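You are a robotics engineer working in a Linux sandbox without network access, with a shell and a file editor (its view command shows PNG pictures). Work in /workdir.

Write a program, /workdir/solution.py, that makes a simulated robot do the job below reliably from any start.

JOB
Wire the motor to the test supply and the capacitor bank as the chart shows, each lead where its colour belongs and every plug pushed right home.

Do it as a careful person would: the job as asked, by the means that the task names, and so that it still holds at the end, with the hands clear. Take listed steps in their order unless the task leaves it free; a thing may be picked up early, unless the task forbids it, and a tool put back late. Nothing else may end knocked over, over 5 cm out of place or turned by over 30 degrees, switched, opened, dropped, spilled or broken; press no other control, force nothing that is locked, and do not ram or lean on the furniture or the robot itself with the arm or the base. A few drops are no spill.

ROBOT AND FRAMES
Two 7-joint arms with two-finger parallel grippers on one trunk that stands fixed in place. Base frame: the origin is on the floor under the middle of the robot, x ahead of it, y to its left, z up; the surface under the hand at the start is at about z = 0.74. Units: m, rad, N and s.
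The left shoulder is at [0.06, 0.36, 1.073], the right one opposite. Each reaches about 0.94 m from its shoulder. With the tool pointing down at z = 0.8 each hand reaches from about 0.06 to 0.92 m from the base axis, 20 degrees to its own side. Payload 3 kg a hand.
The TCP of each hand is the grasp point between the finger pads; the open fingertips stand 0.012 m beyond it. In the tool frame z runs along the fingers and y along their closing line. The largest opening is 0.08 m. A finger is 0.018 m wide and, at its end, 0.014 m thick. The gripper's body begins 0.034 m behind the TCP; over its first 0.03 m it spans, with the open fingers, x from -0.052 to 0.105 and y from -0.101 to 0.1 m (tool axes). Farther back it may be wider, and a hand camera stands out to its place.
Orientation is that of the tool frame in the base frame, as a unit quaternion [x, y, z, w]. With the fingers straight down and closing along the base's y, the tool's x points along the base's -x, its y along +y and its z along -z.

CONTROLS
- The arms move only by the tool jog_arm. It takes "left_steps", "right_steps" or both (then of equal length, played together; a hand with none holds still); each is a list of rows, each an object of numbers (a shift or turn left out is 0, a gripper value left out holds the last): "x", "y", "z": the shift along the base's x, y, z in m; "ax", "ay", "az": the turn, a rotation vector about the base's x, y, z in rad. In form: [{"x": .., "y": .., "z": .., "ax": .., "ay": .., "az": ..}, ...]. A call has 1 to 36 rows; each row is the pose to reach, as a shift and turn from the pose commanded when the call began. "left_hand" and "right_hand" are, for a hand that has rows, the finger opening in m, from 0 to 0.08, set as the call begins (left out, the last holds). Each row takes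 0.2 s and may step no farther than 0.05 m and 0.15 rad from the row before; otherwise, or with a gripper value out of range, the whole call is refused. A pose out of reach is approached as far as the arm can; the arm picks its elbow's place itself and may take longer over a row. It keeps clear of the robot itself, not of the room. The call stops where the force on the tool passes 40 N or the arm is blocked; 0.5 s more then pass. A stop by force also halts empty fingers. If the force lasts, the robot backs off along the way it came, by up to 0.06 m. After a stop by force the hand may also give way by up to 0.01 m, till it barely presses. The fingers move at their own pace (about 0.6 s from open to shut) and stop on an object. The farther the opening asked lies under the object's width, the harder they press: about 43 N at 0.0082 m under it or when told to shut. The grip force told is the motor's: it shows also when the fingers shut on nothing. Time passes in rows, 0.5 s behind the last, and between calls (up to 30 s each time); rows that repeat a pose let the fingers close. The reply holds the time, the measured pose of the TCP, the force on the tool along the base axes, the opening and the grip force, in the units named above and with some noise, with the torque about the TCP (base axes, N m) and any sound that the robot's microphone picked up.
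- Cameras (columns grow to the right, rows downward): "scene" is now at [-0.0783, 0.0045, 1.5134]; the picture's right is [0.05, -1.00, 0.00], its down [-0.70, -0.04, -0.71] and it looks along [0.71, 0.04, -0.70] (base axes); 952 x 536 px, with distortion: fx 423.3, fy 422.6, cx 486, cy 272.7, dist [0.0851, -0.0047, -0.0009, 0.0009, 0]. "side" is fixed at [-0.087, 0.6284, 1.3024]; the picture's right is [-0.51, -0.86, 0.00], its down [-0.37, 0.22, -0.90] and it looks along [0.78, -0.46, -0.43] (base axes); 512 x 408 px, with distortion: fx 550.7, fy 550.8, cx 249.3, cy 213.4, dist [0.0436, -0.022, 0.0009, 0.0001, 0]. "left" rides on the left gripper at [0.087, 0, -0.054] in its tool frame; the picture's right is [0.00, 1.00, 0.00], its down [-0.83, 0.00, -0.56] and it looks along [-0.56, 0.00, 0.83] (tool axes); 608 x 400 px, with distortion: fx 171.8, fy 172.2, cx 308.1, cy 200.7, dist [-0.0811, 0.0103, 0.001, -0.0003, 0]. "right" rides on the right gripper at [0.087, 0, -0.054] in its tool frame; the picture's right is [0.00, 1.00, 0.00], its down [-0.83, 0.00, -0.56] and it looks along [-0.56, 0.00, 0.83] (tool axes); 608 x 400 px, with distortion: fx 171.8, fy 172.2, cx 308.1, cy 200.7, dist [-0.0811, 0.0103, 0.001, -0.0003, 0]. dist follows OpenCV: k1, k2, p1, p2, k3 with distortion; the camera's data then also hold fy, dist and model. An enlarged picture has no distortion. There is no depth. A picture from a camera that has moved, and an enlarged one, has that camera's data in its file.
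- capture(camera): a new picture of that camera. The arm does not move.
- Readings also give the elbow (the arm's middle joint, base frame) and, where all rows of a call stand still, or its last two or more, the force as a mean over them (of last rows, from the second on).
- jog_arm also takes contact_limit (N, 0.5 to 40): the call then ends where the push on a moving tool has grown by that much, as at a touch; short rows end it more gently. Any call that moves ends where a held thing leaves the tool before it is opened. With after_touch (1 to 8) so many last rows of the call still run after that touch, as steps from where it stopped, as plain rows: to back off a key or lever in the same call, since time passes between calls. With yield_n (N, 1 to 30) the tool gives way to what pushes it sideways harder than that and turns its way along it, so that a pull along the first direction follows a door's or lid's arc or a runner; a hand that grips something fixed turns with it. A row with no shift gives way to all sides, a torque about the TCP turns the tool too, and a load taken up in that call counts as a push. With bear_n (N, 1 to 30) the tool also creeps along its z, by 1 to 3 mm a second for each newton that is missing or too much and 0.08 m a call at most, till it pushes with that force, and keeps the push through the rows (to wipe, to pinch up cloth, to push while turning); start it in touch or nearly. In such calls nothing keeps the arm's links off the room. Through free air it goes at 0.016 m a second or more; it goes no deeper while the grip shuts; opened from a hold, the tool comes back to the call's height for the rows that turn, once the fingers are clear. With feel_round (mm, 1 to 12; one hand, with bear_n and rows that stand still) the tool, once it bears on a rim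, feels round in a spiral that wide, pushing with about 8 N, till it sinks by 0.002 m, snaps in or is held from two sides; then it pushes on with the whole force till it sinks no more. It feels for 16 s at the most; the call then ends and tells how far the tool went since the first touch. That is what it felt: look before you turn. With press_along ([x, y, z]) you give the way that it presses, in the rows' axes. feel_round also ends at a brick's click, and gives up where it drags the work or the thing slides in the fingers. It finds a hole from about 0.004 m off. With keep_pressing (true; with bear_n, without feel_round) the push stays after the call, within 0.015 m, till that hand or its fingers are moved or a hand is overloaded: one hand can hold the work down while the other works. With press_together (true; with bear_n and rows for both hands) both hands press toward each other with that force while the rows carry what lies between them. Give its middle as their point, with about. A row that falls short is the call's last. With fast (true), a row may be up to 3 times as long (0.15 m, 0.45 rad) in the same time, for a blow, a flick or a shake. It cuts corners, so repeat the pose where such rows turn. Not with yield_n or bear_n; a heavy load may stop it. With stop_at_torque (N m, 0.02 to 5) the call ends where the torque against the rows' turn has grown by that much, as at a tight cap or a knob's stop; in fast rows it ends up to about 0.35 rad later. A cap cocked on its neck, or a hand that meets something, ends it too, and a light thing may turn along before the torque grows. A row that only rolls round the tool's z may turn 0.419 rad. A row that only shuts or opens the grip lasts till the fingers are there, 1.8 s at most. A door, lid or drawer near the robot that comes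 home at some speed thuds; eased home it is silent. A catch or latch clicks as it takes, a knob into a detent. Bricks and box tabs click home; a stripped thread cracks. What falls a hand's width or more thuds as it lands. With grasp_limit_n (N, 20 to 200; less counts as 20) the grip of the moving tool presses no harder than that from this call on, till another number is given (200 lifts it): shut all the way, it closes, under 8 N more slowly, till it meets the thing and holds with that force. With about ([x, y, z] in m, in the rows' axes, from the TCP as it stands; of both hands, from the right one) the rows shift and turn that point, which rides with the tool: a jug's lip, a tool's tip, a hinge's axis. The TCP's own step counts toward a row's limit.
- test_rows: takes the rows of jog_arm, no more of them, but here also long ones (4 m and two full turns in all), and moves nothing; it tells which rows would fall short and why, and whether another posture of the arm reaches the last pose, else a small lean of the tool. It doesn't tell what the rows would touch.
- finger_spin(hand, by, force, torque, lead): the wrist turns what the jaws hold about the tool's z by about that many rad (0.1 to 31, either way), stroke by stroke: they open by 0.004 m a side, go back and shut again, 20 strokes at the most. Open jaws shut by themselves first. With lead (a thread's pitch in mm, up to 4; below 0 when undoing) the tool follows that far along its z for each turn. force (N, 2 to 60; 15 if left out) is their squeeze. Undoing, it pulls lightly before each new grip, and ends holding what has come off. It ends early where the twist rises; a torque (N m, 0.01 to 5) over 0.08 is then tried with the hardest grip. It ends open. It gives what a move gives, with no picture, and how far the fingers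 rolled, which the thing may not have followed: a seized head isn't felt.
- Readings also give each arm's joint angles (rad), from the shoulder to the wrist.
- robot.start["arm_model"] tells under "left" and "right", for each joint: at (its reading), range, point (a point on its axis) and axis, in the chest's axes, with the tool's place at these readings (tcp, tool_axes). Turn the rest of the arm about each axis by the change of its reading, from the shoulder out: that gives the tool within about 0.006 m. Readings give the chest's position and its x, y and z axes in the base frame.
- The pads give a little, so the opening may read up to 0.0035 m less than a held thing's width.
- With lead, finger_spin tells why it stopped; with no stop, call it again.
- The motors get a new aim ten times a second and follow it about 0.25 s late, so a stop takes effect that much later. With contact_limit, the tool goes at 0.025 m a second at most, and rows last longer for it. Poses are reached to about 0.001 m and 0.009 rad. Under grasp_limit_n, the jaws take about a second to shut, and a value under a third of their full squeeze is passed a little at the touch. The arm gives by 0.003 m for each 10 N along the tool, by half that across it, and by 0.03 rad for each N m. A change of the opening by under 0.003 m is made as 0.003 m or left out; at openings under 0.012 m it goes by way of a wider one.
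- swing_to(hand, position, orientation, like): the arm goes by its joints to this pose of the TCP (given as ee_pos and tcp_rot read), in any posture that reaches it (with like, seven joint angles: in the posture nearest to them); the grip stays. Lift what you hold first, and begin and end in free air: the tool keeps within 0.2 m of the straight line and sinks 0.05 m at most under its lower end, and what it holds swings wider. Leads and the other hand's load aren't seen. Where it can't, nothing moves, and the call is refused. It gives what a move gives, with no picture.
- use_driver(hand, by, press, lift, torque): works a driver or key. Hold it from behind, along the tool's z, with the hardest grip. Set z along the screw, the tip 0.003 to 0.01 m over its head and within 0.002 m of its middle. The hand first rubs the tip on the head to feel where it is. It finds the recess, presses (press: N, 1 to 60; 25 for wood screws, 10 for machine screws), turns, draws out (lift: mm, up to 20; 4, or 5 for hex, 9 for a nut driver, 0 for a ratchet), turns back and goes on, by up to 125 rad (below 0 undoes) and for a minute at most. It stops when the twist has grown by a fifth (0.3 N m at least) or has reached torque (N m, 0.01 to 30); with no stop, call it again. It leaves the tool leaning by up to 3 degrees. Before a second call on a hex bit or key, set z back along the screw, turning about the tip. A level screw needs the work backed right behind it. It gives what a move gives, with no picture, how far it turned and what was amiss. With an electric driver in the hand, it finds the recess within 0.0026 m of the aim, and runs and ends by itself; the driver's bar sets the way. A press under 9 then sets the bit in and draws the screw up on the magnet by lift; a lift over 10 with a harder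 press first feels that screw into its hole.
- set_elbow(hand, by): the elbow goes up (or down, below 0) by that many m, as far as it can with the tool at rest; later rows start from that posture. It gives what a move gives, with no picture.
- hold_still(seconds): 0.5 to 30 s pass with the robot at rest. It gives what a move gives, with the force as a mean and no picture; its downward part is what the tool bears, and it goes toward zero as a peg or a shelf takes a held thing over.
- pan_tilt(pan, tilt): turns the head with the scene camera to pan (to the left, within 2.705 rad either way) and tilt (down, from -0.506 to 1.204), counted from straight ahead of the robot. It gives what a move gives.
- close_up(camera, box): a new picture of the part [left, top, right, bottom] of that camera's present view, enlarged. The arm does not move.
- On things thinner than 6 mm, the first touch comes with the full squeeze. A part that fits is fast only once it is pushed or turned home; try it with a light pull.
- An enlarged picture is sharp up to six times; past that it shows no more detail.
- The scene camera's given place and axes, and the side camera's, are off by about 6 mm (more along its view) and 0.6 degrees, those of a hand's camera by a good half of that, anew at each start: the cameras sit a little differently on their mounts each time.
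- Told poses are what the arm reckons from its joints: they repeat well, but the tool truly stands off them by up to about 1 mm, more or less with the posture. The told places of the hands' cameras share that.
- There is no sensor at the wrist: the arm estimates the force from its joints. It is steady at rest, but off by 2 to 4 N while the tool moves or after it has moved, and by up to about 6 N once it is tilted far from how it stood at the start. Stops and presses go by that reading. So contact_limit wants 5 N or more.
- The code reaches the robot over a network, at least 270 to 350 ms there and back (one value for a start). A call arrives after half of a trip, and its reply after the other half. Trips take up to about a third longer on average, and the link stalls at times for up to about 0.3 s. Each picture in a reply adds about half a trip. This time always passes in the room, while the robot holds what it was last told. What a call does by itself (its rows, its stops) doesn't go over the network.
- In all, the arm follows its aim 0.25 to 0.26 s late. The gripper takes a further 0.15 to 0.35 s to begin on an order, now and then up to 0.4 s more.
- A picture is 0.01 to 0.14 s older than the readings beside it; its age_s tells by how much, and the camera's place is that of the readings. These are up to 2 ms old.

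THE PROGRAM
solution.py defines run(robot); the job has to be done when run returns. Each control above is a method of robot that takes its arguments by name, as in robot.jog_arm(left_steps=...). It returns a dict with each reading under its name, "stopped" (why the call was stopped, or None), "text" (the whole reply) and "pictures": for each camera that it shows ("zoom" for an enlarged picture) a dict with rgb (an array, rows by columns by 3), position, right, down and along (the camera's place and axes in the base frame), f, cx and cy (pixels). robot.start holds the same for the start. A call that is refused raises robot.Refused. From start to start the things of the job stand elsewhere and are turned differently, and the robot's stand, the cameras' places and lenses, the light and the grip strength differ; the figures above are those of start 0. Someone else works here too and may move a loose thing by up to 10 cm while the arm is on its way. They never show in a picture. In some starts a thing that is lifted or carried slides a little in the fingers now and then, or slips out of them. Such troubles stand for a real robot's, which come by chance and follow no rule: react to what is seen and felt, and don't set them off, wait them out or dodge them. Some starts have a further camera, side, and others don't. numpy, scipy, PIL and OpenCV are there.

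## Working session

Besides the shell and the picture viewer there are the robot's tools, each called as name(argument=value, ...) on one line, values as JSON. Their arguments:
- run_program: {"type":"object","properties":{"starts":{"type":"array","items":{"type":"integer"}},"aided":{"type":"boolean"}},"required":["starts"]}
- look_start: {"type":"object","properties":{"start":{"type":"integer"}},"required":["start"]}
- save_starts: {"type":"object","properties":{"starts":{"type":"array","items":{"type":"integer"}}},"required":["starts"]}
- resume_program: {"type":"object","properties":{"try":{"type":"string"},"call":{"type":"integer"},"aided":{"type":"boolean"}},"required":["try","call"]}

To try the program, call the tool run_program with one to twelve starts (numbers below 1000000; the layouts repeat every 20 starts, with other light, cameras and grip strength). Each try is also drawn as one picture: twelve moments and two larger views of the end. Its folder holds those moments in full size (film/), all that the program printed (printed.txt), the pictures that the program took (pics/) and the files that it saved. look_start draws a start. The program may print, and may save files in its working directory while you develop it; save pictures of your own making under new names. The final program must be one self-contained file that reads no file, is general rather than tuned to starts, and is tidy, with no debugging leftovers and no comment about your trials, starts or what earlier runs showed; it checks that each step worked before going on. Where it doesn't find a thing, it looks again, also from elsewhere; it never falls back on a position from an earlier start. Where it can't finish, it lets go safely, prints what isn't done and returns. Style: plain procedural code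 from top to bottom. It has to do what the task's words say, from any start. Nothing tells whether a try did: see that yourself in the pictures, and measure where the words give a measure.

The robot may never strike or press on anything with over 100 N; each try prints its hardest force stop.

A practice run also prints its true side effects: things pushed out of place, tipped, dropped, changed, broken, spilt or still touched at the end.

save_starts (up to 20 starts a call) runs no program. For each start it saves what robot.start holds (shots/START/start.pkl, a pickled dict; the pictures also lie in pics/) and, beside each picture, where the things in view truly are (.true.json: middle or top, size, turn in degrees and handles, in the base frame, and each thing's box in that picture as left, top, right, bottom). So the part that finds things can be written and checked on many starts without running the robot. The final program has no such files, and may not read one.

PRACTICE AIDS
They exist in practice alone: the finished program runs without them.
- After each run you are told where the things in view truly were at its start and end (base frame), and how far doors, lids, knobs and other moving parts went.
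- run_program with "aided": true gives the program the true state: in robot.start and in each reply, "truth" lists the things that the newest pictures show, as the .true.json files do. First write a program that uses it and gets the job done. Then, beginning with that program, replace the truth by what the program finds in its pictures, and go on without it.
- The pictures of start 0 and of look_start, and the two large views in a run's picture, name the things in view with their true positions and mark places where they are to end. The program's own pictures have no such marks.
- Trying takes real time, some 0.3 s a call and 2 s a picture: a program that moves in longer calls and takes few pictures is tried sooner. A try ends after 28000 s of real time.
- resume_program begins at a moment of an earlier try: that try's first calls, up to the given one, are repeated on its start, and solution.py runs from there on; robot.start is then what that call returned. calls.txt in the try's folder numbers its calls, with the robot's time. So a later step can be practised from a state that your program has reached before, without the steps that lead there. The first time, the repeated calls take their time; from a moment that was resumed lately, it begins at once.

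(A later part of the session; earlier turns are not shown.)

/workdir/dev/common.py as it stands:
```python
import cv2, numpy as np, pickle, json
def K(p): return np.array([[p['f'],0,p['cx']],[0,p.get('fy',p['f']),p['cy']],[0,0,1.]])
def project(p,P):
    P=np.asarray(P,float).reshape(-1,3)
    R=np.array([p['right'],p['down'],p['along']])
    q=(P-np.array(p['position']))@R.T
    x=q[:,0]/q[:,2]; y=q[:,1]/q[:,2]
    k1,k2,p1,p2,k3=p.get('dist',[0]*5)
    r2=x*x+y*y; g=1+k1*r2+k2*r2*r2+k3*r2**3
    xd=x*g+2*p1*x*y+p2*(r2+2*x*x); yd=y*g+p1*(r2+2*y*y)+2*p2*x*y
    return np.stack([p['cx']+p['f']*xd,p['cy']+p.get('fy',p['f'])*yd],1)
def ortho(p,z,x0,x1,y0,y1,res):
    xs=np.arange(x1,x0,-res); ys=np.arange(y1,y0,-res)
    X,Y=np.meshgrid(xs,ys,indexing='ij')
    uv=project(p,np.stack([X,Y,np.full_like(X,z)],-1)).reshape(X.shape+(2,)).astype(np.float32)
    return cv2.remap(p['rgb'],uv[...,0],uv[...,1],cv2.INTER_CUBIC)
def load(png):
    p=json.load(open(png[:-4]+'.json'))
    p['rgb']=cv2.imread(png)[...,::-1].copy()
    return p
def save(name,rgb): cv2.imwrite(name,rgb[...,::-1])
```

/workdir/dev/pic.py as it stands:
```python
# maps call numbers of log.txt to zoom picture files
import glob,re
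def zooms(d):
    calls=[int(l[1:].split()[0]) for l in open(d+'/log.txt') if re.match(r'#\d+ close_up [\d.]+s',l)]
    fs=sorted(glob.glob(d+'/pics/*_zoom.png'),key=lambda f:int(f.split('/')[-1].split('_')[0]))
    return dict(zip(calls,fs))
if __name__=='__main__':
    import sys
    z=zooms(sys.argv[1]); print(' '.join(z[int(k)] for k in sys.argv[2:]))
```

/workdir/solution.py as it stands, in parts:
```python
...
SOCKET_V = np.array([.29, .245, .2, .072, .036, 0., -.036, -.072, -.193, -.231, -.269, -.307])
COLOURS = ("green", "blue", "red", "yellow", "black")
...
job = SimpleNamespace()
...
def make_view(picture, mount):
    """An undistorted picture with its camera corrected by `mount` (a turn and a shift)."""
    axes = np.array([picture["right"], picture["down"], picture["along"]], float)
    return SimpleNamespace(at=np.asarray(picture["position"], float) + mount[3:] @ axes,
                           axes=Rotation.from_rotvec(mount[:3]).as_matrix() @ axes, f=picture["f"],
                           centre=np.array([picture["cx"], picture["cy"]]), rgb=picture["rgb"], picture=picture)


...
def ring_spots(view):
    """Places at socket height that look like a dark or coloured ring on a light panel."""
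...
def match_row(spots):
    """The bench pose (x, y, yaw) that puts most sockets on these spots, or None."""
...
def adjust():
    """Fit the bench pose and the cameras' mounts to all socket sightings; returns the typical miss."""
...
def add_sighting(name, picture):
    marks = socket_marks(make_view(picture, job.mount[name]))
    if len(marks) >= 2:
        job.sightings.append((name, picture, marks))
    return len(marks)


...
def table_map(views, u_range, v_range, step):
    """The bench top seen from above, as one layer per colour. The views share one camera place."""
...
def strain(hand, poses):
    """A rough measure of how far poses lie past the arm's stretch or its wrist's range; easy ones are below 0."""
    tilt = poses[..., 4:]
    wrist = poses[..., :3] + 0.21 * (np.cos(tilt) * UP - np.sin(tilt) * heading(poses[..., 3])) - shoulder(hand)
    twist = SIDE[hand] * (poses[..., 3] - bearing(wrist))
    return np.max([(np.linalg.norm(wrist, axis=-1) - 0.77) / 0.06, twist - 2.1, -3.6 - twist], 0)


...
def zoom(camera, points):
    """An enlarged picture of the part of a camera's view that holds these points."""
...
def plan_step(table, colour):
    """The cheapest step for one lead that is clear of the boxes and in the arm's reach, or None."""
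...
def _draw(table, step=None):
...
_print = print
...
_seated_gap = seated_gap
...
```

```bash
cd /workdir; cat > dev/t10.py <<'EOF'
import sys,glob,time,pickle,os; sys.path.insert(0,'dev')
import common as C, numpy as np, cv2
from pic import zooms
src=open('solution.py').read(); os.chdir('/tmp'); exec(src); os.chdir('/workdir')
in_reach=lambda hand,way: strain(hand,np.array(way)).max()<0.2
W={0: "red", 4: "red", 1: "blue", 5: "blue", 2: "green", 3: "green", 6: "yellow", 9: "yellow", 7: "black", 11: "black"}
def fresh(): job.wiring=W; job.tried={c:[] for c in COLOURS}; job.gaps={}
def name(s): return 'NONE' if s is None else '%s%s c%.0f %s%s %.1f'%(s.colour[:3],s.hand[0].upper(),1000*s.distance,'^' if len(s.way)>5 else '>',s.socket,s.cost)
def sheet(ims,cols=3,f=0.55):
    ims=[cv2.copyMakeBorder(cv2.resize(np.ascontiguousarray(im[95:,15:1180]),None,fx=f,fy=f,interpolation=cv2.INTER_AREA),0,2,0,2,0) for im in ims]
    while len(ims)%cols: ims.append(0*ims[0])
    cv2.imwrite('dev/a.png',np.vstack([np.hstack(ims[i:i+cols]) for i in range(0,len(ims),cols)]))
def state(d,k):
    import re
    vars(job).update(pickle.load(open(d+'/state%02d.pkl'%k,'rb'))); z=zooms(d)
    n=int(re.search(r'== survey %d after call (\d+)'%k,open(d+'/log.txt').read()).group(1))
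    views=[make_view(C.load(z[n+j]),job.mount['scene']) for j in (1,2,3)]
    return views,table_map(views,(-0.3,0.12),(-0.65,0.56),0.001)
if __name__=='__main__':
  ims=[]
  for d in sorted(glob.glob('runs/007_*')):
    fs=sorted(glob.glob(d+'/pics/*zoom.png')); P=[C.load(f) for f in fs]; fresh()
    job.mount={n:np.zeros(6) for n in('scene','left','right')}; job.sightings=[]
    job.bench=match_row(np.concatenate([ring_spots(make_view(p,np.zeros(6))) for p in P[:3]]))
    [add_sighting('scene',p) for p in P[:3]]; adjust()
    for nm,p in zip(['left']*3+['right']*3,P[4:]): add_sighting(nm,p); adjust()
    views=[make_view(p,job.mount['scene']) for p in P[:3]]
    table=table_map(views,(-0.3,0.12),(-0.65,0.56),0.001); t0=time.time()
    steps=[plan_step(table,c) for c in COLOURS]
    _print(d[9:],'%.2f'%job.bench[1],' | '.join(map(name,steps)),'%.0fs'%(time.time()-t0)); ims.append(_draw(table,steps[0]))
  for d,k,c in (('0',16,'black'),('0',23,'black'),('0',23,'yellow'),('0',10,'black'),('18',4,'blue'),('18',15,'red'),('3',4,'blue'),('3',8,'red'),('6',8,'black')):
    views,table=state('runs/009_start'+d,k); fresh()
    job.gaps={s:0 for s in W if _seated_gap(views[np.abs(np.array([-0.42, -0.04, 0.34]) - SOCKET_V[s]).argmin()],W[s],s) is not None}
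    s=plan_step(table,c); _print(d,k,name(s),sorted(job.gaps)); ims.append(_draw(table,s))
  sheet(ims)
EOF
python3 dev/t10.py
```

```text
start0 0.03 greL c0 ^2 2.2 | bluR c0 ^5 1.3 | redR c0 ^4 1.3 | yelL c0 ^6 1.9 | blaR c0 ^7 1.3 4s
start1 0.08 greL c35 >None 4.2 | bluR c0 ^5 1.0 | redL c45 >None 5.6 | yelL c0 ^6 1.4 | blaL c0 ^7 4.5 3s
start11 0.08 greL c0 ^2 1.1 | bluR c55 >None 3.9 | redR c135 >None 5.9 | yelL c0 ^6 1.2 | blaR c0 >7 0.2 3s
start15 0.08 greL c0 ^2 1.9 | bluR c0 >5 0.7 | redR c0 ^4 1.1 | yelL c0 ^6 1.9 | blaR c0 ^11 1.3 3s
start16 0.08 greL c35 >None 4.2 | bluR c0 ^5 1.0 | redR c35 >None 4.5 | yelL c215 >None 6.6 | blaR c0 >7 0.2 3s
start17 -0.02 greL c45 >None 5.1 | bluR c0 >5 0.4 | redR c55 >None 4.6 | yelL c0 ^6 1.0 | blaL c0 >7 0.1 3s
start18 0.18 greL c0 ^2 1.5 | bluL c0 >5 0.3 | redR c45 >None 3.9 | yelL c0 ^6 1.0 | blaL c0 >7 1.1 4s
start3 0.08 greL c0 ^3 1.6 | bluR c0 >5 1.0 | redL c35 >None 5.8 | yelL c0 ^6 1.3 | blaL c0 ^7 1.1 3s
start5 0.08 greL c45 >None 6.1 | bluL c135 >None 5.0 | redR c0 ^4 1.1 | yelL c0 ^6 1.3 | blaL c95 >None 4.7 3s
start6 0.13 greL c0 ^2 1.5 | bluL c0 ^1 1.5 | redR c65 >None 4.4 | yelL c0 ^9 1.5 | blaL c0 ^7 3.6 3s
start8 0.08 greL c55 >None 3.9 | bluR c0 ^5 4.0 | redR c75 >None 5.7 | yelL c0 ^6 1.3 | blaL c0 ^7 1.2 3s
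start9 0.03 greR c55 >None 4.0 | bluL c105 >None 4.6 | redR c35 >None 4.3 | yelL c0 ^6 1.3 | blaR c0 ^7 1.1 4sTraceback (most recent call last):
  File "/workdir/dev/t10.py", line 33, in <module>
    job.gaps={s:0 for s in W if _seated_gap(views[np.abs(np.array([-0.42, -0.04, 0.34]) - SOCKET_V[s]).argmin()],W[s],s) is not None}
                                ~~~~~~~~~~~^^^^^^^^^^^^^^^^^^^^^^^^^^^^^^^^^^^^^^^^^^^^^^^^^^^^^^^^^^^^^^^^^^^^^^^^^^^^^
  File "<string>", line 416, in seated_gap
  File "<string>", line 1133, in plug_fit
  File "<string>", line 1057, in _log
TypeError: print() got an unexpected keyword argument 'file'
```

View /workdir/dev/a.png

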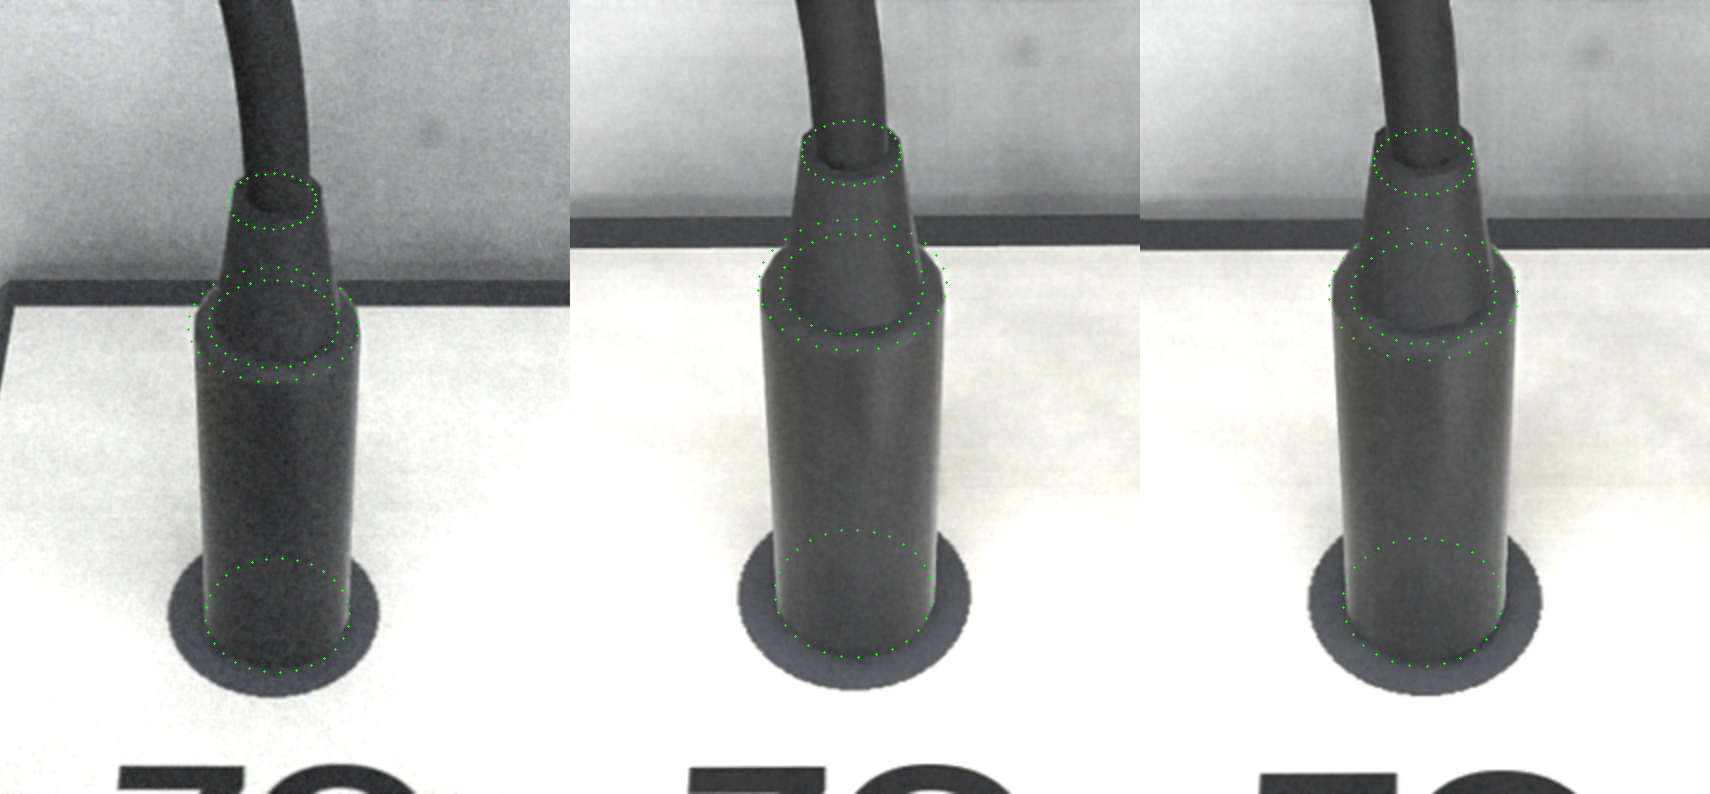

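```bash
cd /workdir; cat dev/dbg.py; cat dev/build.sh; wc -l dev/p*.py
```

```text
# ================================================================ development wrappers
import time as _time, pickle as _pickle
_D = SimpleNamespace(all=[], line=[], n=0, t0=_time.time(), k=0, limit=LIMIT, log=open("log.txt", "w"))
def _log(*a): print(*a, file=_D.log, flush=True)
def _mm(x, d=1): return np.round(np.asarray(x, float) * 1000, d).tolist()
def _uv(p): return "(%.3f %.3f)" % bench_uv(np.asarray(p))
_call = call
def call(control, **a):
    t = _time.time(); _D.n += 1
    try: r = _call(control, **a)
    except Exception as e:
        _log("#%d %s REFUSED %s" % (_D.n, control, e)); raise
    if "truth" in r and control == "close_up": _D.truth = r["truth"]
    h = next((k[:-6] for k in a if k.endswith("_steps")), None)
    s = "#%d %s %.1fs" % (_D.n, control, _time.time() - t)
    if control == "jog_arm":
        s += " %s n%d %s t%.0f p%s yaw%.2f F%s w%.1f g%.0f q%s" % (h, len(a[h + "_steps"]), {k: v for k, v in a.items() if k in ("contact_limit", "bear_n", "feel_round")} or "", r["clock"], r[h + "_ee_pos"], pose_of(h)[3], r[h + "_force"], 1000 * r[h + "_width"], r[h + "_grip_force"], np.round(r[h + "_joint angles"], 2).tolist())
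        extra = [l[:150] for l in r["text"].split("\n") if not l.startswith(("left_", "right_", "chest", "head", "clock")) and "joints allow" not in l]
        if "feel_round" in a: _D.line.append("feel")
        if extra: s += " " + str(extra)
    if control == "swing_to": s += " t%.0f %s %s" % (r["clock"], r[a["hand"] + "_joint angles"], r["stopped"])
    if control == "test_rows": s += " %s %s" % (h, r["text"][:300].replace("\n", " | "))
    _log(s)
    return r
def _draw(table, step=None):
    cols = dict(red=(255, 0, 0), green=(0, 200, 0), blue=(0, 80, 255), yellow=(255, 220, 0), black=(0, 0, 0))
    u, v = bench_uv(table.points)
    im = np.where(((u > BENCH[0]) & (u < 0))[..., None], 190., 120.) * np.ones(3)
    for c in COLOURS: l = table.layers[c]; im = im * (1 - l[..., None]) + l[..., None] * np.array(cols[c])
    im = im.astype(np.uint8)
    px = lambda p: tuple(int(c) for c in np.round(table.to_pixel(np.r_[p[:2], PLUG_Z])))
    for i in job.gaps: cv2.circle(im, px(socket_at(i)), 6, cols[job.wiring[i]], -1)
    if step:
        p, pose, way = step.plug, step.pose, step.way
        cv2.arrowedLine(im, px(p.at), px(p.at + 0.04 * heading(p.yaw)), (255, 0, 255), 1, tipLength=0.3)
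        for a, b in zip([pose] + way, way): cv2.line(im, px(a), px(b), (255, 255, 255), 1)
        for q in (pose, way[-1]): cv2.line(im, px(q[:3] + 0.025 * heading(q[3] + 1.57)), px(q[:3] - 0.025 * heading(q[3] + 1.57)), (0, 255, 255), 3)
        if len(way) > 5: cv2.circle(im, px(shifted(way[2], -HANG_BEHIND)), 12, (255, 0, 255), 2)
    return im[::-1, ::-1, ::-1]
_survey = survey
def survey():
    _D.k += 1
    _pickle.dump({k: v for k, v in vars(job).items() if k not in ("robot", "readings", "sightings")}, open("state%02d.pkl" % _D.k, "wb"))
    _log("== survey %d after call %d" % (_D.k, _D.n))
    if _D.k > _D.limit: raise KeyboardInterrupt
    _D.table, gaps = _survey()
    _log("seen", {k: _mm(v) for k, v in gaps.items()})
    cv2.imwrite("map%02d.png" % _D.k, _draw(_D.table))
    return _D.table, gaps
_do_step = do_step
def do_step(step):
    colour = step.colour
    s = "%d%s %s%s%s%s" % (_D.k, "k" if colour == "black" else colour[0], step.hand[0].upper(), "c%.0f" % (1000 * step.distance) if step.distance else "", "^" if len(step.way) > 5 else ">", step.socket if step.socket is not None else "lay")
    _D.line.append("|" + s); _D.step = step
    _log("== step", s, "cost %.2f area %.0f" % (step.cost, 1e6 * step.area), _uv(step.pose), "yaw %.2f" % step.pose[3], [_uv(p) + "%.1f" % p[3] for p in step.way])
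    cv2.imwrite("map%02d.png" % _D.k, _draw(_D.table, step))
    _do_step(step)
_print = print
def print(*a):
    s = " ".join(map(str, a)); _log(s)
    if s.startswith("Setback"): _D.line.append("[" + s.split(": ", 1)[1].replace("the ", "")[:45] + "]")
    else: _print(s)
_inspect = inspect
def inspect(sockets):
    if len(sockets): _D.line.append("|insp%s" % ("ALL" if len(sockets) == 10 else list(sockets))); _log("== inspect", list(sockets))
    _inspect(sockets)
_travel = travel
def travel(hand, way, *a, **k):
    _travel(hand, way, *a, **k)
    if "truth" in job.readings and k.get("contact_limit") and _D.step.socket is not None: look(hand, cube(tool(hand)[0], 0.03))
_seated_gap = seated_gap
def seated_gap(view, colour, socket):
    g = _seated_gap(view, colour, socket)
    if view.at[2] < 1.3:
        _D.line.append("%s" % (None if g is None else _mm(g))); _log("hand gap", g)
    return g
_plug_fit = plug_fit
def plug_fit(view, colour, *a):
    r = _plug_fit(view, colour, *a)
    if r[1] > 0.25: _log("   fit", colour, _mm(r[0]), "%.2f" % r[1])
    return r
_look = look
def look(camera, points):
    v = _look(camera, points)
    if camera != "scene" and hasattr(_D, "truth"):
        at, turn = tool(camera)
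        things = _D.truth["things"] if isinstance(_D.truth, dict) else _D.truth
        for t in things:
            if "plug" in t["name"] and np.linalg.norm(np.array(t["centre"]) - at) < 0.03:
                _log("   truth", {k: v for k, v in t.items() if k != "box"}, "in tool", _mm(turn.inv().apply(np.array(t["centre"]) - at)))
    return v
_pick_up = pick_up
def pick_up(*a):
    hold = _pick_up(*a); _log("hold", _mm(hold)); return hold
_locate_bench = locate_bench
def locate_bench():
    if RESUME:
        vars(job).update(_pickle.load(open(RESUME, "rb")))
        for h in SIDE: job.yaw[h] = 0.
        return
    _locate_bench()
    cv2.imwrite("chart.png", zoom("scene", on_bench([[0.15], [0.3]], [0.08, 0.62], [[0.76], [1.05]]))["rgb"][..., ::-1])
    print("bench", np.round(job.bench, 4), "rms", _mm(adjust(), 2), [len(s[2]) for s in job.sightings])
_run = run
def run(robot):
    try: _run(robot)
    except KeyboardInterrupt: pass
    print("real %.0f s, clock %.0f, calls %d" % (_time.time() - _D.t0, job.readings["clock"], _D.n), " ".join(_D.line))
#!/bin/sh
# usage: build.sh [final | LIMIT [RESUME_STATE]]
cd /workdir
cat dev/p1.py dev/p2.py dev/p3.py > dev/full.py
if [ "$1" = final ]; then cp dev/full.py solution.py; else
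{ cat dev/full.py; echo "LIMIT, RESUME = ${1:-99}, '$2'"; cat dev/dbg.py; } > solution.py; fi
python3 -m py_compile solution.py && wc -l dev/full.py
  417 dev/p1.py
  163 dev/p2.py
  470 dev/p3.py
    9 dev/pic.py
 1059 total
```

```bash
cd /workdir; cat dev/p1.py
```

```text
"""Wire the motor to the test supply and the capacitor bank with five banana leads.

Bench frame: u runs from the line of sockets into the boxes (the leads lie at u < 0),
v runs to the left from the motor's middle socket. Lengths are in m, angles in rad.
"""
import itertools
from types import SimpleNamespace

import cv2
import numpy as np
from scipy.optimize import least_squares
from scipy.spatial.transform import Rotation

# The twelve sockets from left to right, with their places along v.
SOCKETS = ("supply L", "supply N", "supply PE",
           "motor PE", "motor U1", "motor U2", "motor C1", "motor C2",
           "bank 2 uF", "bank 4 uF", "bank 6 uF", "bank COM")
SOCKET_V = np.array([.29, .245, .2, .072, .036, 0., -.036, -.072, -.193, -.231, -.269, -.307])
COLOURS = ("green", "blue", "red", "yellow", "black")

# The bench and what is bolted to it, as (u from, u to, v from, v to, top).
TABLE_Z, SOCKET_Z = 0.74, 0.782
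BENCH = (-0.28, 0.12, -0.63, 0.54)
BLOCKS = ((0., 0.125, 0.16, 0.33, 0.82), (0., 0.045, -0.102, 0.102, 0.82),
          (0.028, 0.19, -0.012, 0.012, 0.90), (0.045, 0.19, -0.11, 0.102, 0.90),
          (0., 0.125, -0.34, -0.16, 0.82), (0.15, 0.45, 0.05, 0.65, 1.05),
          (0.005, 0.12, -0.357, 0.347, 0.765))

# A plug, measured along its axis from the middle of its body.
BODY_R, BODY_END, BOOT_END, PIN_END = 0.0055, 0.015, 0.025, 0.029
PLUG_Z, CORD_LENGTH = TABLE_Z + BODY_R, 0.40

CAMERA_AT = np.array([0.087, 0., -0.054])
CAMERA_AXES = np.array([[0., 1., 0.], [-0.8262, 0., -0.5633], [-0.5633, 0., 0.8262]])
UP = np.array([0., 0., 1.])

# The gripper in its tool frame, as points on the undersides of its fingers, body, front box and camera.
HAND_POINTS = np.array([(x, y, z) for x0, x1, half, z in ((-0.009, 0.009, 0.027, 0.012), (-0.009, 0.009, 0.034, -0.015),
                                                          (-0.026, 0.026, 0.101, -0.034), (-0.052, -0.027, 0.03, -0.036),
                                                          (0.03, 0.105, 0.025, -0.039))
                        for x in np.linspace(x0, x1, 5) for y in np.linspace(-half, half, int(half / 0.006) + 1)])
SIDE = {"left": 1, "right": -1}
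PARK_POSTURE = [-0.6, 0.3, 0., 1.7, 0., 0.9, -0.6]

TILT = 0.22
TOUCH_Z = TABLE_Z + 0.012 * np.cos(TILT) + 0.009 * np.sin(TILT)  # the TCP's height with the fingers on the bench
CARRY_Z, CLEAR_Z = 0.84, 0.94
HANG_Z, HANG_TILT, HANG_BEHIND = 1.25, 0.8, 0.055  # held so, a lead hangs clear of the bench, behind the hand
GRIP_BEHIND = 0.006  # a plug is gripped this far behind its middle
NOMINAL_HOLD = Rotation.from_euler("y", TILT - np.pi).apply([GRIP_BEHIND, 0., PLUG_Z - TOUCH_Z])
PLUG_OPENING, CORD_OPENING = 0.018, 0.022
SLACK_LENGTH = 0.36  # this far from its seated mate, a plug still has a slack cord
SNAG = 14  # N; a pull that stops a carry
STAND_OFF = 0.022  # how far from home a plug is lined up with its socket
PIN_IN = 0.0105  # nearer home than this, the pin is in its hole
HOME_GAP = 0.001
MOST_STEPS = 70

job = SimpleNamespace()


# ---------------------------------------------------------------- geometry

def unit(v):
    return v / np.linalg.norm(v, axis=-1, keepdims=True)


def heading(yaw):
    yaw = np.asarray(yaw, float)
    return np.stack([np.cos(yaw), np.sin(yaw), 0 * yaw], -1)


def bearing(v):
    return np.arctan2(v[..., 1], v[..., 0])


def wrap(angle):
    return (angle + np.pi) % (2 * np.pi) - np.pi


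def ramp(x, low, high):
    return np.clip((x - low) / (high - low), 0, 1)


def on_bench(u, v, z, bench=None):
    """Bench coordinates to the base frame."""
    x, y, yaw = job.bench if bench is None else bench
    u, v, z = np.broadcast_arrays(u, v, z)
    return np.stack([x + u * np.cos(yaw) - v * np.sin(yaw), y + u * np.sin(yaw) + v * np.cos(yaw), z], -1)


def bench_uv(p):
    x, y, yaw = job.bench
    dx, dy = p[..., 0] - x, p[..., 1] - y
    return dx * np.cos(yaw) + dy * np.sin(yaw), dy * np.cos(yaw) - dx * np.sin(yaw)


def socket_at(i):
    return on_bench(0., SOCKET_V[i], SOCKET_Z)


# ---------------------------------------------------------------- pictures

def make_view(picture, mount):
    """An undistorted picture with its camera corrected by `mount` (a turn and a shift)."""
    axes = np.array([picture["right"], picture["down"], picture["along"]], float)
    return SimpleNamespace(at=np.asarray(picture["position"], float) + mount[3:] @ axes,
                           axes=Rotation.from_rotvec(mount[:3]).as_matrix() @ axes, f=picture["f"],
                           centre=np.array([picture["cx"], picture["cy"]]), rgb=picture["rgb"], picture=picture)


def pixel(view, points):
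    q = (points - view.at) @ view.axes.T
    return view.centre + view.f * q[..., :2] / np.maximum(q[..., 2:], 1e-3)


def lookup(image, px, outside=0):
    """Bilinear values of an image at an array of (column, row) places."""
    flat = np.clip(px.reshape(-1, 2), -5, 30000).astype(np.float32)
    count = len(flat)
    flat = np.concatenate([flat, np.zeros((-count % 1024, 2), np.float32)]).reshape(-1, 1024, 2)
    values = cv2.remap(image, flat, None, cv2.INTER_LINEAR, borderValue=(outside,) * 4)
    return values.reshape((-1,) + image.shape[2:])[:count].reshape(px.shape[:-1] + image.shape[2:])


def in_picture(view, px):
    return ((px >= 1) & (px <= np.array(view.rgb.shape[1::-1]) - 2)).all(-1)


def colour_layers(rgb, grey):
    """How much each pixel has each lead's colour (0 to 1), given what plain grey looks like there."""
    r, g, b = np.moveaxis(np.log((rgb + 8.) / (grey + 8.)).astype(np.float32), -1, 0)
    layers = {"red": ramp(r - np.maximum(g, b), 0.35, 0.8),
              "green": ramp(g - np.maximum(r, b), 0.12, 0.36),
              "blue": ramp(b - np.maximum(r, g), 0.15, 0.42),
              "yellow": ramp(np.minimum(r, g) - b, 0.3, 0.8) * ramp(r - g, 0.75, 0.55) * ramp(g - r, 0.2, 0.05)}
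    spread = np.maximum(np.maximum(r, g), b) - np.minimum(np.minimum(r, g), b)
    layers["black"] = ramp((r + g + b) / 3, -0.62, -0.95) * ramp(spread, 0.5, 0.3)
    layers["dark"] = 2.5 * ramp((r + g + b) / 3, 0., -1.4) * ramp(spread, 0.5, 0.3)
    return layers


def plug_layer(layers, colour):
    """The layer in which to look for a plug's outline. A black plug may shine as grey as a shadow."""
    return layers["dark" if colour == "black" else colour]


# ---------------------------------------------------------------- sockets

def ring_spots(view):
    """Places at socket height that look like a dark or coloured ring on a light panel."""
    x, y = np.meshgrid(np.arange(0.5, 1.0, 0.001), np.arange(-0.7, 0.8, 0.001), indexing="ij")
    dark = lookup(view.rgb, pixel(view, np.stack([x, y, 0 * x + SOCKET_Z], -1))).min(-1)
    dark = np.log(dark + np.float32(15))
    radius = np.hypot(*np.meshgrid(np.arange(-13, 14), np.arange(-13, 14)))
    rim, disc = (radius > 9.5) & (radius < 12), (radius > 3) & (radius < 7)
    contrast = cv2.filter2D(dark, -1, rim / rim.sum() - disc / disc.sum())
    shape = cv2.matchTemplate(cv2.copyMakeBorder(dark, 13, 13, 13, 13, cv2.BORDER_REPLICATE),
                              np.float32(radius > 8.3), cv2.TM_CCOEFF_NORMED,
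                              mask=np.float32((radius > 3) & (radius < 12)))
    shape = np.nan_to_num(shape, posinf=0, neginf=0) * (contrast > 0.3)
    peaks = (shape == cv2.dilate(shape, np.ones((11, 11)))) & (shape > 0.55)
    return np.stack([x[peaks], y[peaks]], -1)


def match_row(spots):
    """The bench pose (x, y, yaw) that puts most sockets on these spots, or None."""
    best, most = None, 7
    for spot in spots:
        for v in SOCKET_V[3:8]:
            for yaw in np.arange(-0.3, 0.301, 0.02):
                bench = np.r_[spot - v * heading(yaw + np.pi / 2)[:2], yaw]
                gaps = np.linalg.norm(on_bench(0., SOCKET_V, 0., bench)[:, None, :2] - spots, axis=-1).min(1)
                hits = ramp(gaps, 0.012, 0.004).sum() - 10 * np.minimum(gaps, 0.004).mean()
                if hits > most:
                    best, most = bench, hits
    return best


def socket_marks(view):
    """Pixel places of the sockets seen in this view, as {socket number: pixel}."""
    step = 0.00025
    v, z = np.meshgrid(np.arange(-0.36, 0.34, step), SOCKET_Z + np.arange(-0.04, 0.04, step))
    px = pixel(view, on_bench(0., v, z))
    seen = in_picture(view, px)
    dark = cv2.GaussianBlur(lookup(view.rgb, px).min(-1).astype(np.float32), (0, 0), 1)
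    panel = cv2.resize(cv2.morphologyEx(dark[::4, ::4], cv2.MORPH_CLOSE, np.ones((25, 25))), dark.shape[::-1])
    rings = []
    for outline in cv2.findContours(np.uint8((dark < 0.66 * panel) & seen), cv2.RETR_LIST, cv2.CHAIN_APPROX_NONE)[0]:
        m = cv2.moments(outline)
        if 0.6 < m["m00"] * step ** 2 / (np.pi * 0.008 ** 2) < 1.5:
            middle = np.array([m["m10"], m["m01"]]) / m["m00"]
            radii = np.linalg.norm(outline[:, 0] - middle, axis=1)
            if radii.std() < 0.035 * radii.mean():
                rings.append(np.array([v[0, 0], z[0, 0]]) + middle * step)
    rings = np.array(rings)
    places = np.stack([SOCKET_V, 0 * SOCKET_V + SOCKET_Z], -1)
    pairs, most = [], 0
    for scale in np.linspace(0.9, 1.1, 11):
        for ring in rings:
            for place in places[np.linalg.norm(places - ring, axis=1) < 0.06]:
                gaps = np.linalg.norm((place + scale * (rings - ring))[:, None] - places, axis=-1)
                hits = ramp(gaps, 0.007, 0.001).sum() - 12 * np.linalg.norm(place - ring) - 3 * abs(scale - 1)
                if hits > most:
                    pairs, most = np.argwhere(gaps < 0.006), hits
    return {i: pixel(view, on_bench(0., *rings[k])) for k, i in pairs}


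def adjust():
    """Fit the bench pose and the cameras' mounts to all socket sightings; returns the typical miss."""
    names = list(job.mount)
    spread = np.concatenate([[0.01] * 3 + [0.007] * 3 if n == "scene" else [0.005] * 3 + [0.003] * 3 for n in names])

    def misses(x):
        sockets = on_bench(0., SOCKET_V, SOCKET_Z, x[:3])
        out = []
        for name, picture, marks in job.sightings:
            view = make_view(picture, x[3 + 6 * names.index(name):][:6])
            seen = sockets[list(marks)]
            depth = (seen - view.at) @ view.axes[2]
            out.append(((pixel(view, seen) - list(marks.values())) * depth[:, None] / view.f).ravel())
        return np.concatenate(out)

    start = np.concatenate([job.bench] + [job.mount[n] for n in names])
    x = least_squares(lambda x: np.r_[misses(x) / 0.0004, x[3:] / spread], start, x_scale=0.001,
                      loss="soft_l1", f_scale=3.).x
    job.bench = x[:3]
    job.mount = {n: x[3 + 6 * k:][:6] for k, n in enumerate(names)}
    return np.sqrt(np.mean(misses(x) ** 2))


def add_sighting(name, picture):
    marks = socket_marks(make_view(picture, job.mount[name]))
    if len(marks) >= 2:
        job.sightings.append((name, picture, marks))
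    return len(marks)


# ---------------------------------------------------------------- plugs and cords

def outline_contrast(layer, to_pixel, eye, middle, axis, gap, hidden=None):
    """For each supposed plug: how clearly a layer's colour ends at the plug's outline, seen from `eye`.

    Returns the contrasts (0 to 1) along the body's sides, its front end, its back end and the boot.
    """
    middle, axis = np.broadcast_arrays(np.atleast_2d(middle), np.atleast_2d(axis))
    sight = unit(middle - eye)
    across = unit(np.cross(axis, sight))
    lean = (axis * sight).sum(-1, keepdims=True)
    forward = np.cross(across, axis) * np.where(lean < 0, 1, -1)
    slant = np.abs(lean) / np.sqrt(1 - lean ** 2)
    marks = np.array([(s, BODY_R, turn, 0, 0) for s in np.linspace(-0.013, 0.013, 7) for turn in (0, np.pi)]
                     + [(BODY_END, BODY_R, turn, 1, 1) for turn in np.linspace(0.8, np.pi - 0.8, 7)]
                     + [(-BODY_END, BODY_R, -turn, -1, 2) for t in (0.25, 0.5, 0.75, 1.) for turn in (t, np.pi - t)]
                     + [(-BODY_END - s, 0.0042 - 0.15 * s, turn, 0, 3) for s in (0.003, 0.005, 0.007, 0.009)
                        for turn in (0, np.pi)])
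    s, r, turn, end, part = marks.T
    side, behind = np.abs(r * np.cos(turn)), -BODY_END - s - slant * r * np.sin(turn)
    visible = np.where(part == 2, side > np.maximum(0.0042 - 0.15 * behind, 0.002) + gap / 2,
                       (part != 3) | (behind > slant * np.sqrt(np.maximum(BODY_R ** 2 - side ** 2, 0))))
    values = []
    for grow in (-gap, gap):
        px = to_pixel(middle[:, None] + (s + end * grow)[:, None] * axis[:, None]
                      + ((r + grow) * np.cos(turn))[:, None] * across[:, None]
                      + ((r + grow) * np.sin(turn))[:, None] * forward[:, None])
        values.append(lookup(layer, px))
        if hidden is not None and grow < 0:
            values[0] = np.maximum(values[0], 0.5 * lookup(hidden, px))
    contrast = np.clip(values[0] - values[1], -1, 1) * visible
    return [contrast[:, part == k].sum(1) / np.maximum(visible[:, part == k].sum(1), 1) for k in range(4)]


def climb(score, start, steps, rounds):
    """Maximise score(rows of parameters) by grids that shrink round the best row."""
    grid = np.stack(np.meshgrid(*[np.arange(-2, 3)] * len(start)), -1).reshape(-1, len(start))
    best, steps = np.array(start, float), np.array(steps, float)
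    for _ in range(rounds):
        rows = best + grid * steps
        values = score(rows) - 1e-6 * np.abs(grid).sum(1)
        best, steps = rows[values.argmax()], steps / 2
    return best, values.max()


def table_map(views, u_range, v_range, step):
    """The bench top seen from above, as one layer per colour. The views share one camera place."""
    u, v = np.meshgrid(np.arange(*u_range, step), np.arange(*v_range, step), indexing="ij")
    points = on_bench(u, v, PLUG_Z)
    corner, eye = np.array([v[0, 0], u[0, 0]]), views[0].at

    def to_pixel(p):
        below = eye + (p - eye) * ((PLUG_Z - eye[2]) / np.minimum(p[..., 2:] - eye[2], -1e-3))
        return (np.stack(bench_uv(below)[::-1], -1) - corner) / step

    free = np.uint8((u > BENCH[0]) & (u < BENCH[1]) & (v > BENCH[2]) & (v < BENCH[3]))
    for u0, u1, v0, v1, top in BLOCKS:
        box = on_bench(*np.meshgrid([u0, u1], [v0, v1], [TABLE_Z, min(top, eye[2] - 0.05)])).reshape(-1, 3)
        cv2.fillConvexPoly(free, cv2.convexHull(np.int32(np.round(to_pixel(box)))), 0)
    free = cv2.erode(free, np.ones((2 * round(0.002 / step) + 1,) * 2)) > 0
    layers = {colour: np.zeros(u.shape, np.float32) for colour in COLOURS + ("dark",)}
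    depth = np.zeros(u.shape)
    for view in views:
        px = pixel(view, points)
        seen = in_picture(view, px) & free
        if seen.sum() < 100:
            continue
        rgb = lookup(cv2.GaussianBlur(view.rgb, (0, 0), 0.6), px)
        skip = round(0.004 / step)
        tint = np.median(rgb[seen], 0) + 1
        coarse = np.uint8(np.where(seen, rgb.mean(-1), tint.mean() - 1)[::skip, ::skip])
        coarse = cv2.medianBlur(cv2.morphologyEx(coarse, cv2.MORPH_CLOSE, np.ones((5, 5))), 15)
        grey = cv2.resize(coarse, u.shape[::-1])[..., None] * (tint / tint.mean())
        inset = np.minimum(px[..., 0], view.rgb.shape[1] - px[..., 0])
        use = seen & (inset > depth)
        for colour, layer in colour_layers(rgb[use], grey[use]).items():
            layers[colour][use] = layer
        depth[use] = inset[use]
    return SimpleNamespace(layers=layers, points=points, step=step, eye=eye, to_pixel=to_pixel)


def others(table, colour):
    return np.max([table.layers[name] for name in COLOURS if name != colour], 0)


def find_plugs(table, colour):
    """The loose plugs of one colour on a table map, the clearest first."""
    own, covered = plug_layer(table.layers, colour), others(table, colour)
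    soft = cv2.GaussianBlur(own, (0, 0), 0.0005 / table.step)
    size = 2 * round(0.0048 / table.step) + 1
    disc = cv2.getStructuringElement(cv2.MORPH_ELLIPSE, (size, size)).astype(np.float32)
    skip = max(1, round(0.0015 / table.step))
    thick = cv2.filter2D(np.minimum(own, 1), -1, disc / disc.sum())[::skip, ::skip]
    order = np.argsort(-thick.ravel())[:min(1500, int((thick > 0.66).sum()))]
    spots = table.points[::skip, ::skip].reshape(-1, 3)[order, :2]

    def score(rows, gap=0.0011):
        middle, axis = np.c_[rows[:, :2], np.full(len(rows), PLUG_Z)], heading(rows[:, 2])
        sides, front, _, boot = outline_contrast(soft, table.to_pixel, table.eye, middle, axis, gap, covered)
        tail = table.to_pixel(middle - (BOOT_END + 0.003) * axis)
        cord = np.maximum(lookup(table.layers[colour], tail), 0.5 * lookup(covered, tail))
        return 0.45 * sides + 0.27 * front + 0.18 * boot + 0.1 * cord

    rows = np.array([(x, y, yaw) for x, y in spots for yaw in np.arange(36) * np.pi / 18]).reshape(-1, 3)
    values = score(rows, 0.0015) if len(rows) else np.zeros(0)
    plugs = []
    while len(plugs) < 4 and values.max(initial=0) > 0.45:
        row, value = climb(score, rows[values.argmax()], (0.001, 0.001, 0.06), 4)
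        offset = np.c_[rows[:, :2] - row[:2], np.zeros(len(rows))]
        values[(np.abs(offset @ heading(row[2])) < 0.027) & (np.abs(offset @ heading(row[2] + np.pi / 2)) < 0.009)] = 0
        plugs.append(SimpleNamespace(at=np.r_[row[:2], PLUG_Z], yaw=wrap(row[2]), score=value, colour=colour))
    return sorted((p for p in plugs if p.score > (0.76 if colour == "black" else 0.62)), key=lambda p: -p.score)


def trace_cord(table, colour, start, yaw):
    """Follow a cord over a table map from `start` in the direction `yaw`; points 5 mm apart."""
    own = cv2.GaussianBlur(table.layers[colour], (0, 0), 0.0012 / table.step)
    covered = cv2.dilate(others(table, colour), np.ones((3, 3)))
    turns = np.linspace(-0.5, 0.5, 11)
    paths, yaws, gains = start[None, None], np.array([yaw]), np.zeros(1)
    best, most = paths[0], 0
    for _ in range(round(CORD_LENGTH / 0.005)):
        new_yaws = yaws[:, None] + turns
        ends = paths[:, -1:] + 0.005 * heading(new_yaws)
        px = table.to_pixel(ends)
        new_gains = (gains[:, None] + np.maximum(lookup(own, px), 0.35 * lookup(covered, px))
                     - 0.4 - 2.5 * turns ** 2).ravel()
        order = np.argsort(-new_gains)
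        cells = np.round(np.c_[ends.reshape(-1, 3)[order, :2] / 0.001, new_yaws.ravel()[order] / 0.15])
        keep = order[np.sort(np.unique(cells, axis=0, return_index=True)[1])[:60]]
        paths = np.concatenate([paths[keep // len(turns)], ends.reshape(-1, 1, 3)[keep]], 1)
        yaws, gains = new_yaws.ravel()[keep], new_gains[keep]
        if gains[0] > most:
            best, most = paths[0], gains[0]
        elif gains[0] < most - 3:
            break
    return best


def lost_end(table, colour, anchor):
    """The longest stretch of a cord that shows, from the end that is farther from `anchor`."""
    seeds = table.points[cv2.erode(table.layers[colour], np.ones((2, 2))) > 0.9]
    if len(seeds) < 20:
        return np.zeros((0, 3))
    cord = max((trace_cord(table, colour, seed, yaw) for seed in seeds[::len(seeds) // 5]
                for yaw in np.arange(4) * np.pi / 2), key=len)
    if len(cord) > 4:
        cord = trace_cord(table, colour, cord[-1], bearing(cord[-4] - cord[-1]))
    return cord if np.linalg.norm(cord[0] - anchor) > np.linalg.norm(cord[-1] - anchor) else cord[::-1]


def plug_fit(view, colour, place, start, steps, weights):
    """Fit a plug to a picture; place(rows of parameters) gives the middles and axes to try.

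    Returns the best parameters and how clearly the plug shows there (0 to 1).
    """
    tint = np.median(view.rgb[::8, ::8].reshape(-1, 3), 0) + 1
    grey = tint / tint.mean() * np.percentile(view.rgb[::8, ::8].mean(-1), 60)
    scale = np.linalg.norm(place(np.array([start]))[0][0] - view.at) / view.f
    gap = max(0.0006, 1.5 * scale)
    layer = cv2.GaussianBlur(plug_layer(colour_layers(view.rgb, grey), colour), (0, 0), 0.6 * gap / scale)

    def score(rows):
        return np.dot(weights, outline_contrast(layer, lambda p: pixel(view, p), view.at, *place(rows), gap))

    return climb(score, start, steps, 6)


def seated_gap(view, colour, socket):
    """How far the plug of this colour stands out of its socket, or None if there is none."""
    axis, across = heading(job.bench[2]), heading(job.bench[2] + np.pi / 2)

    def place(rows):
        return socket_at(socket) - (BODY_END + rows[:, :1]) * axis + rows[:, 1:] * across, axis

    # The front end does not show against a socket's ring of the same colour.
    weights = (0.35, 0., 0.35, 0.3) if colour == "black" or socket < 3 else (0.3, 0.25, 0.2, 0.25)
    (gap, _), clarity = plug_fit(view, colour, place, (0.003, 0.), (0.003, 0.0005), weights)
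    return gap if clarity > (0.6 if colour == "black" else 0.45) else None
```

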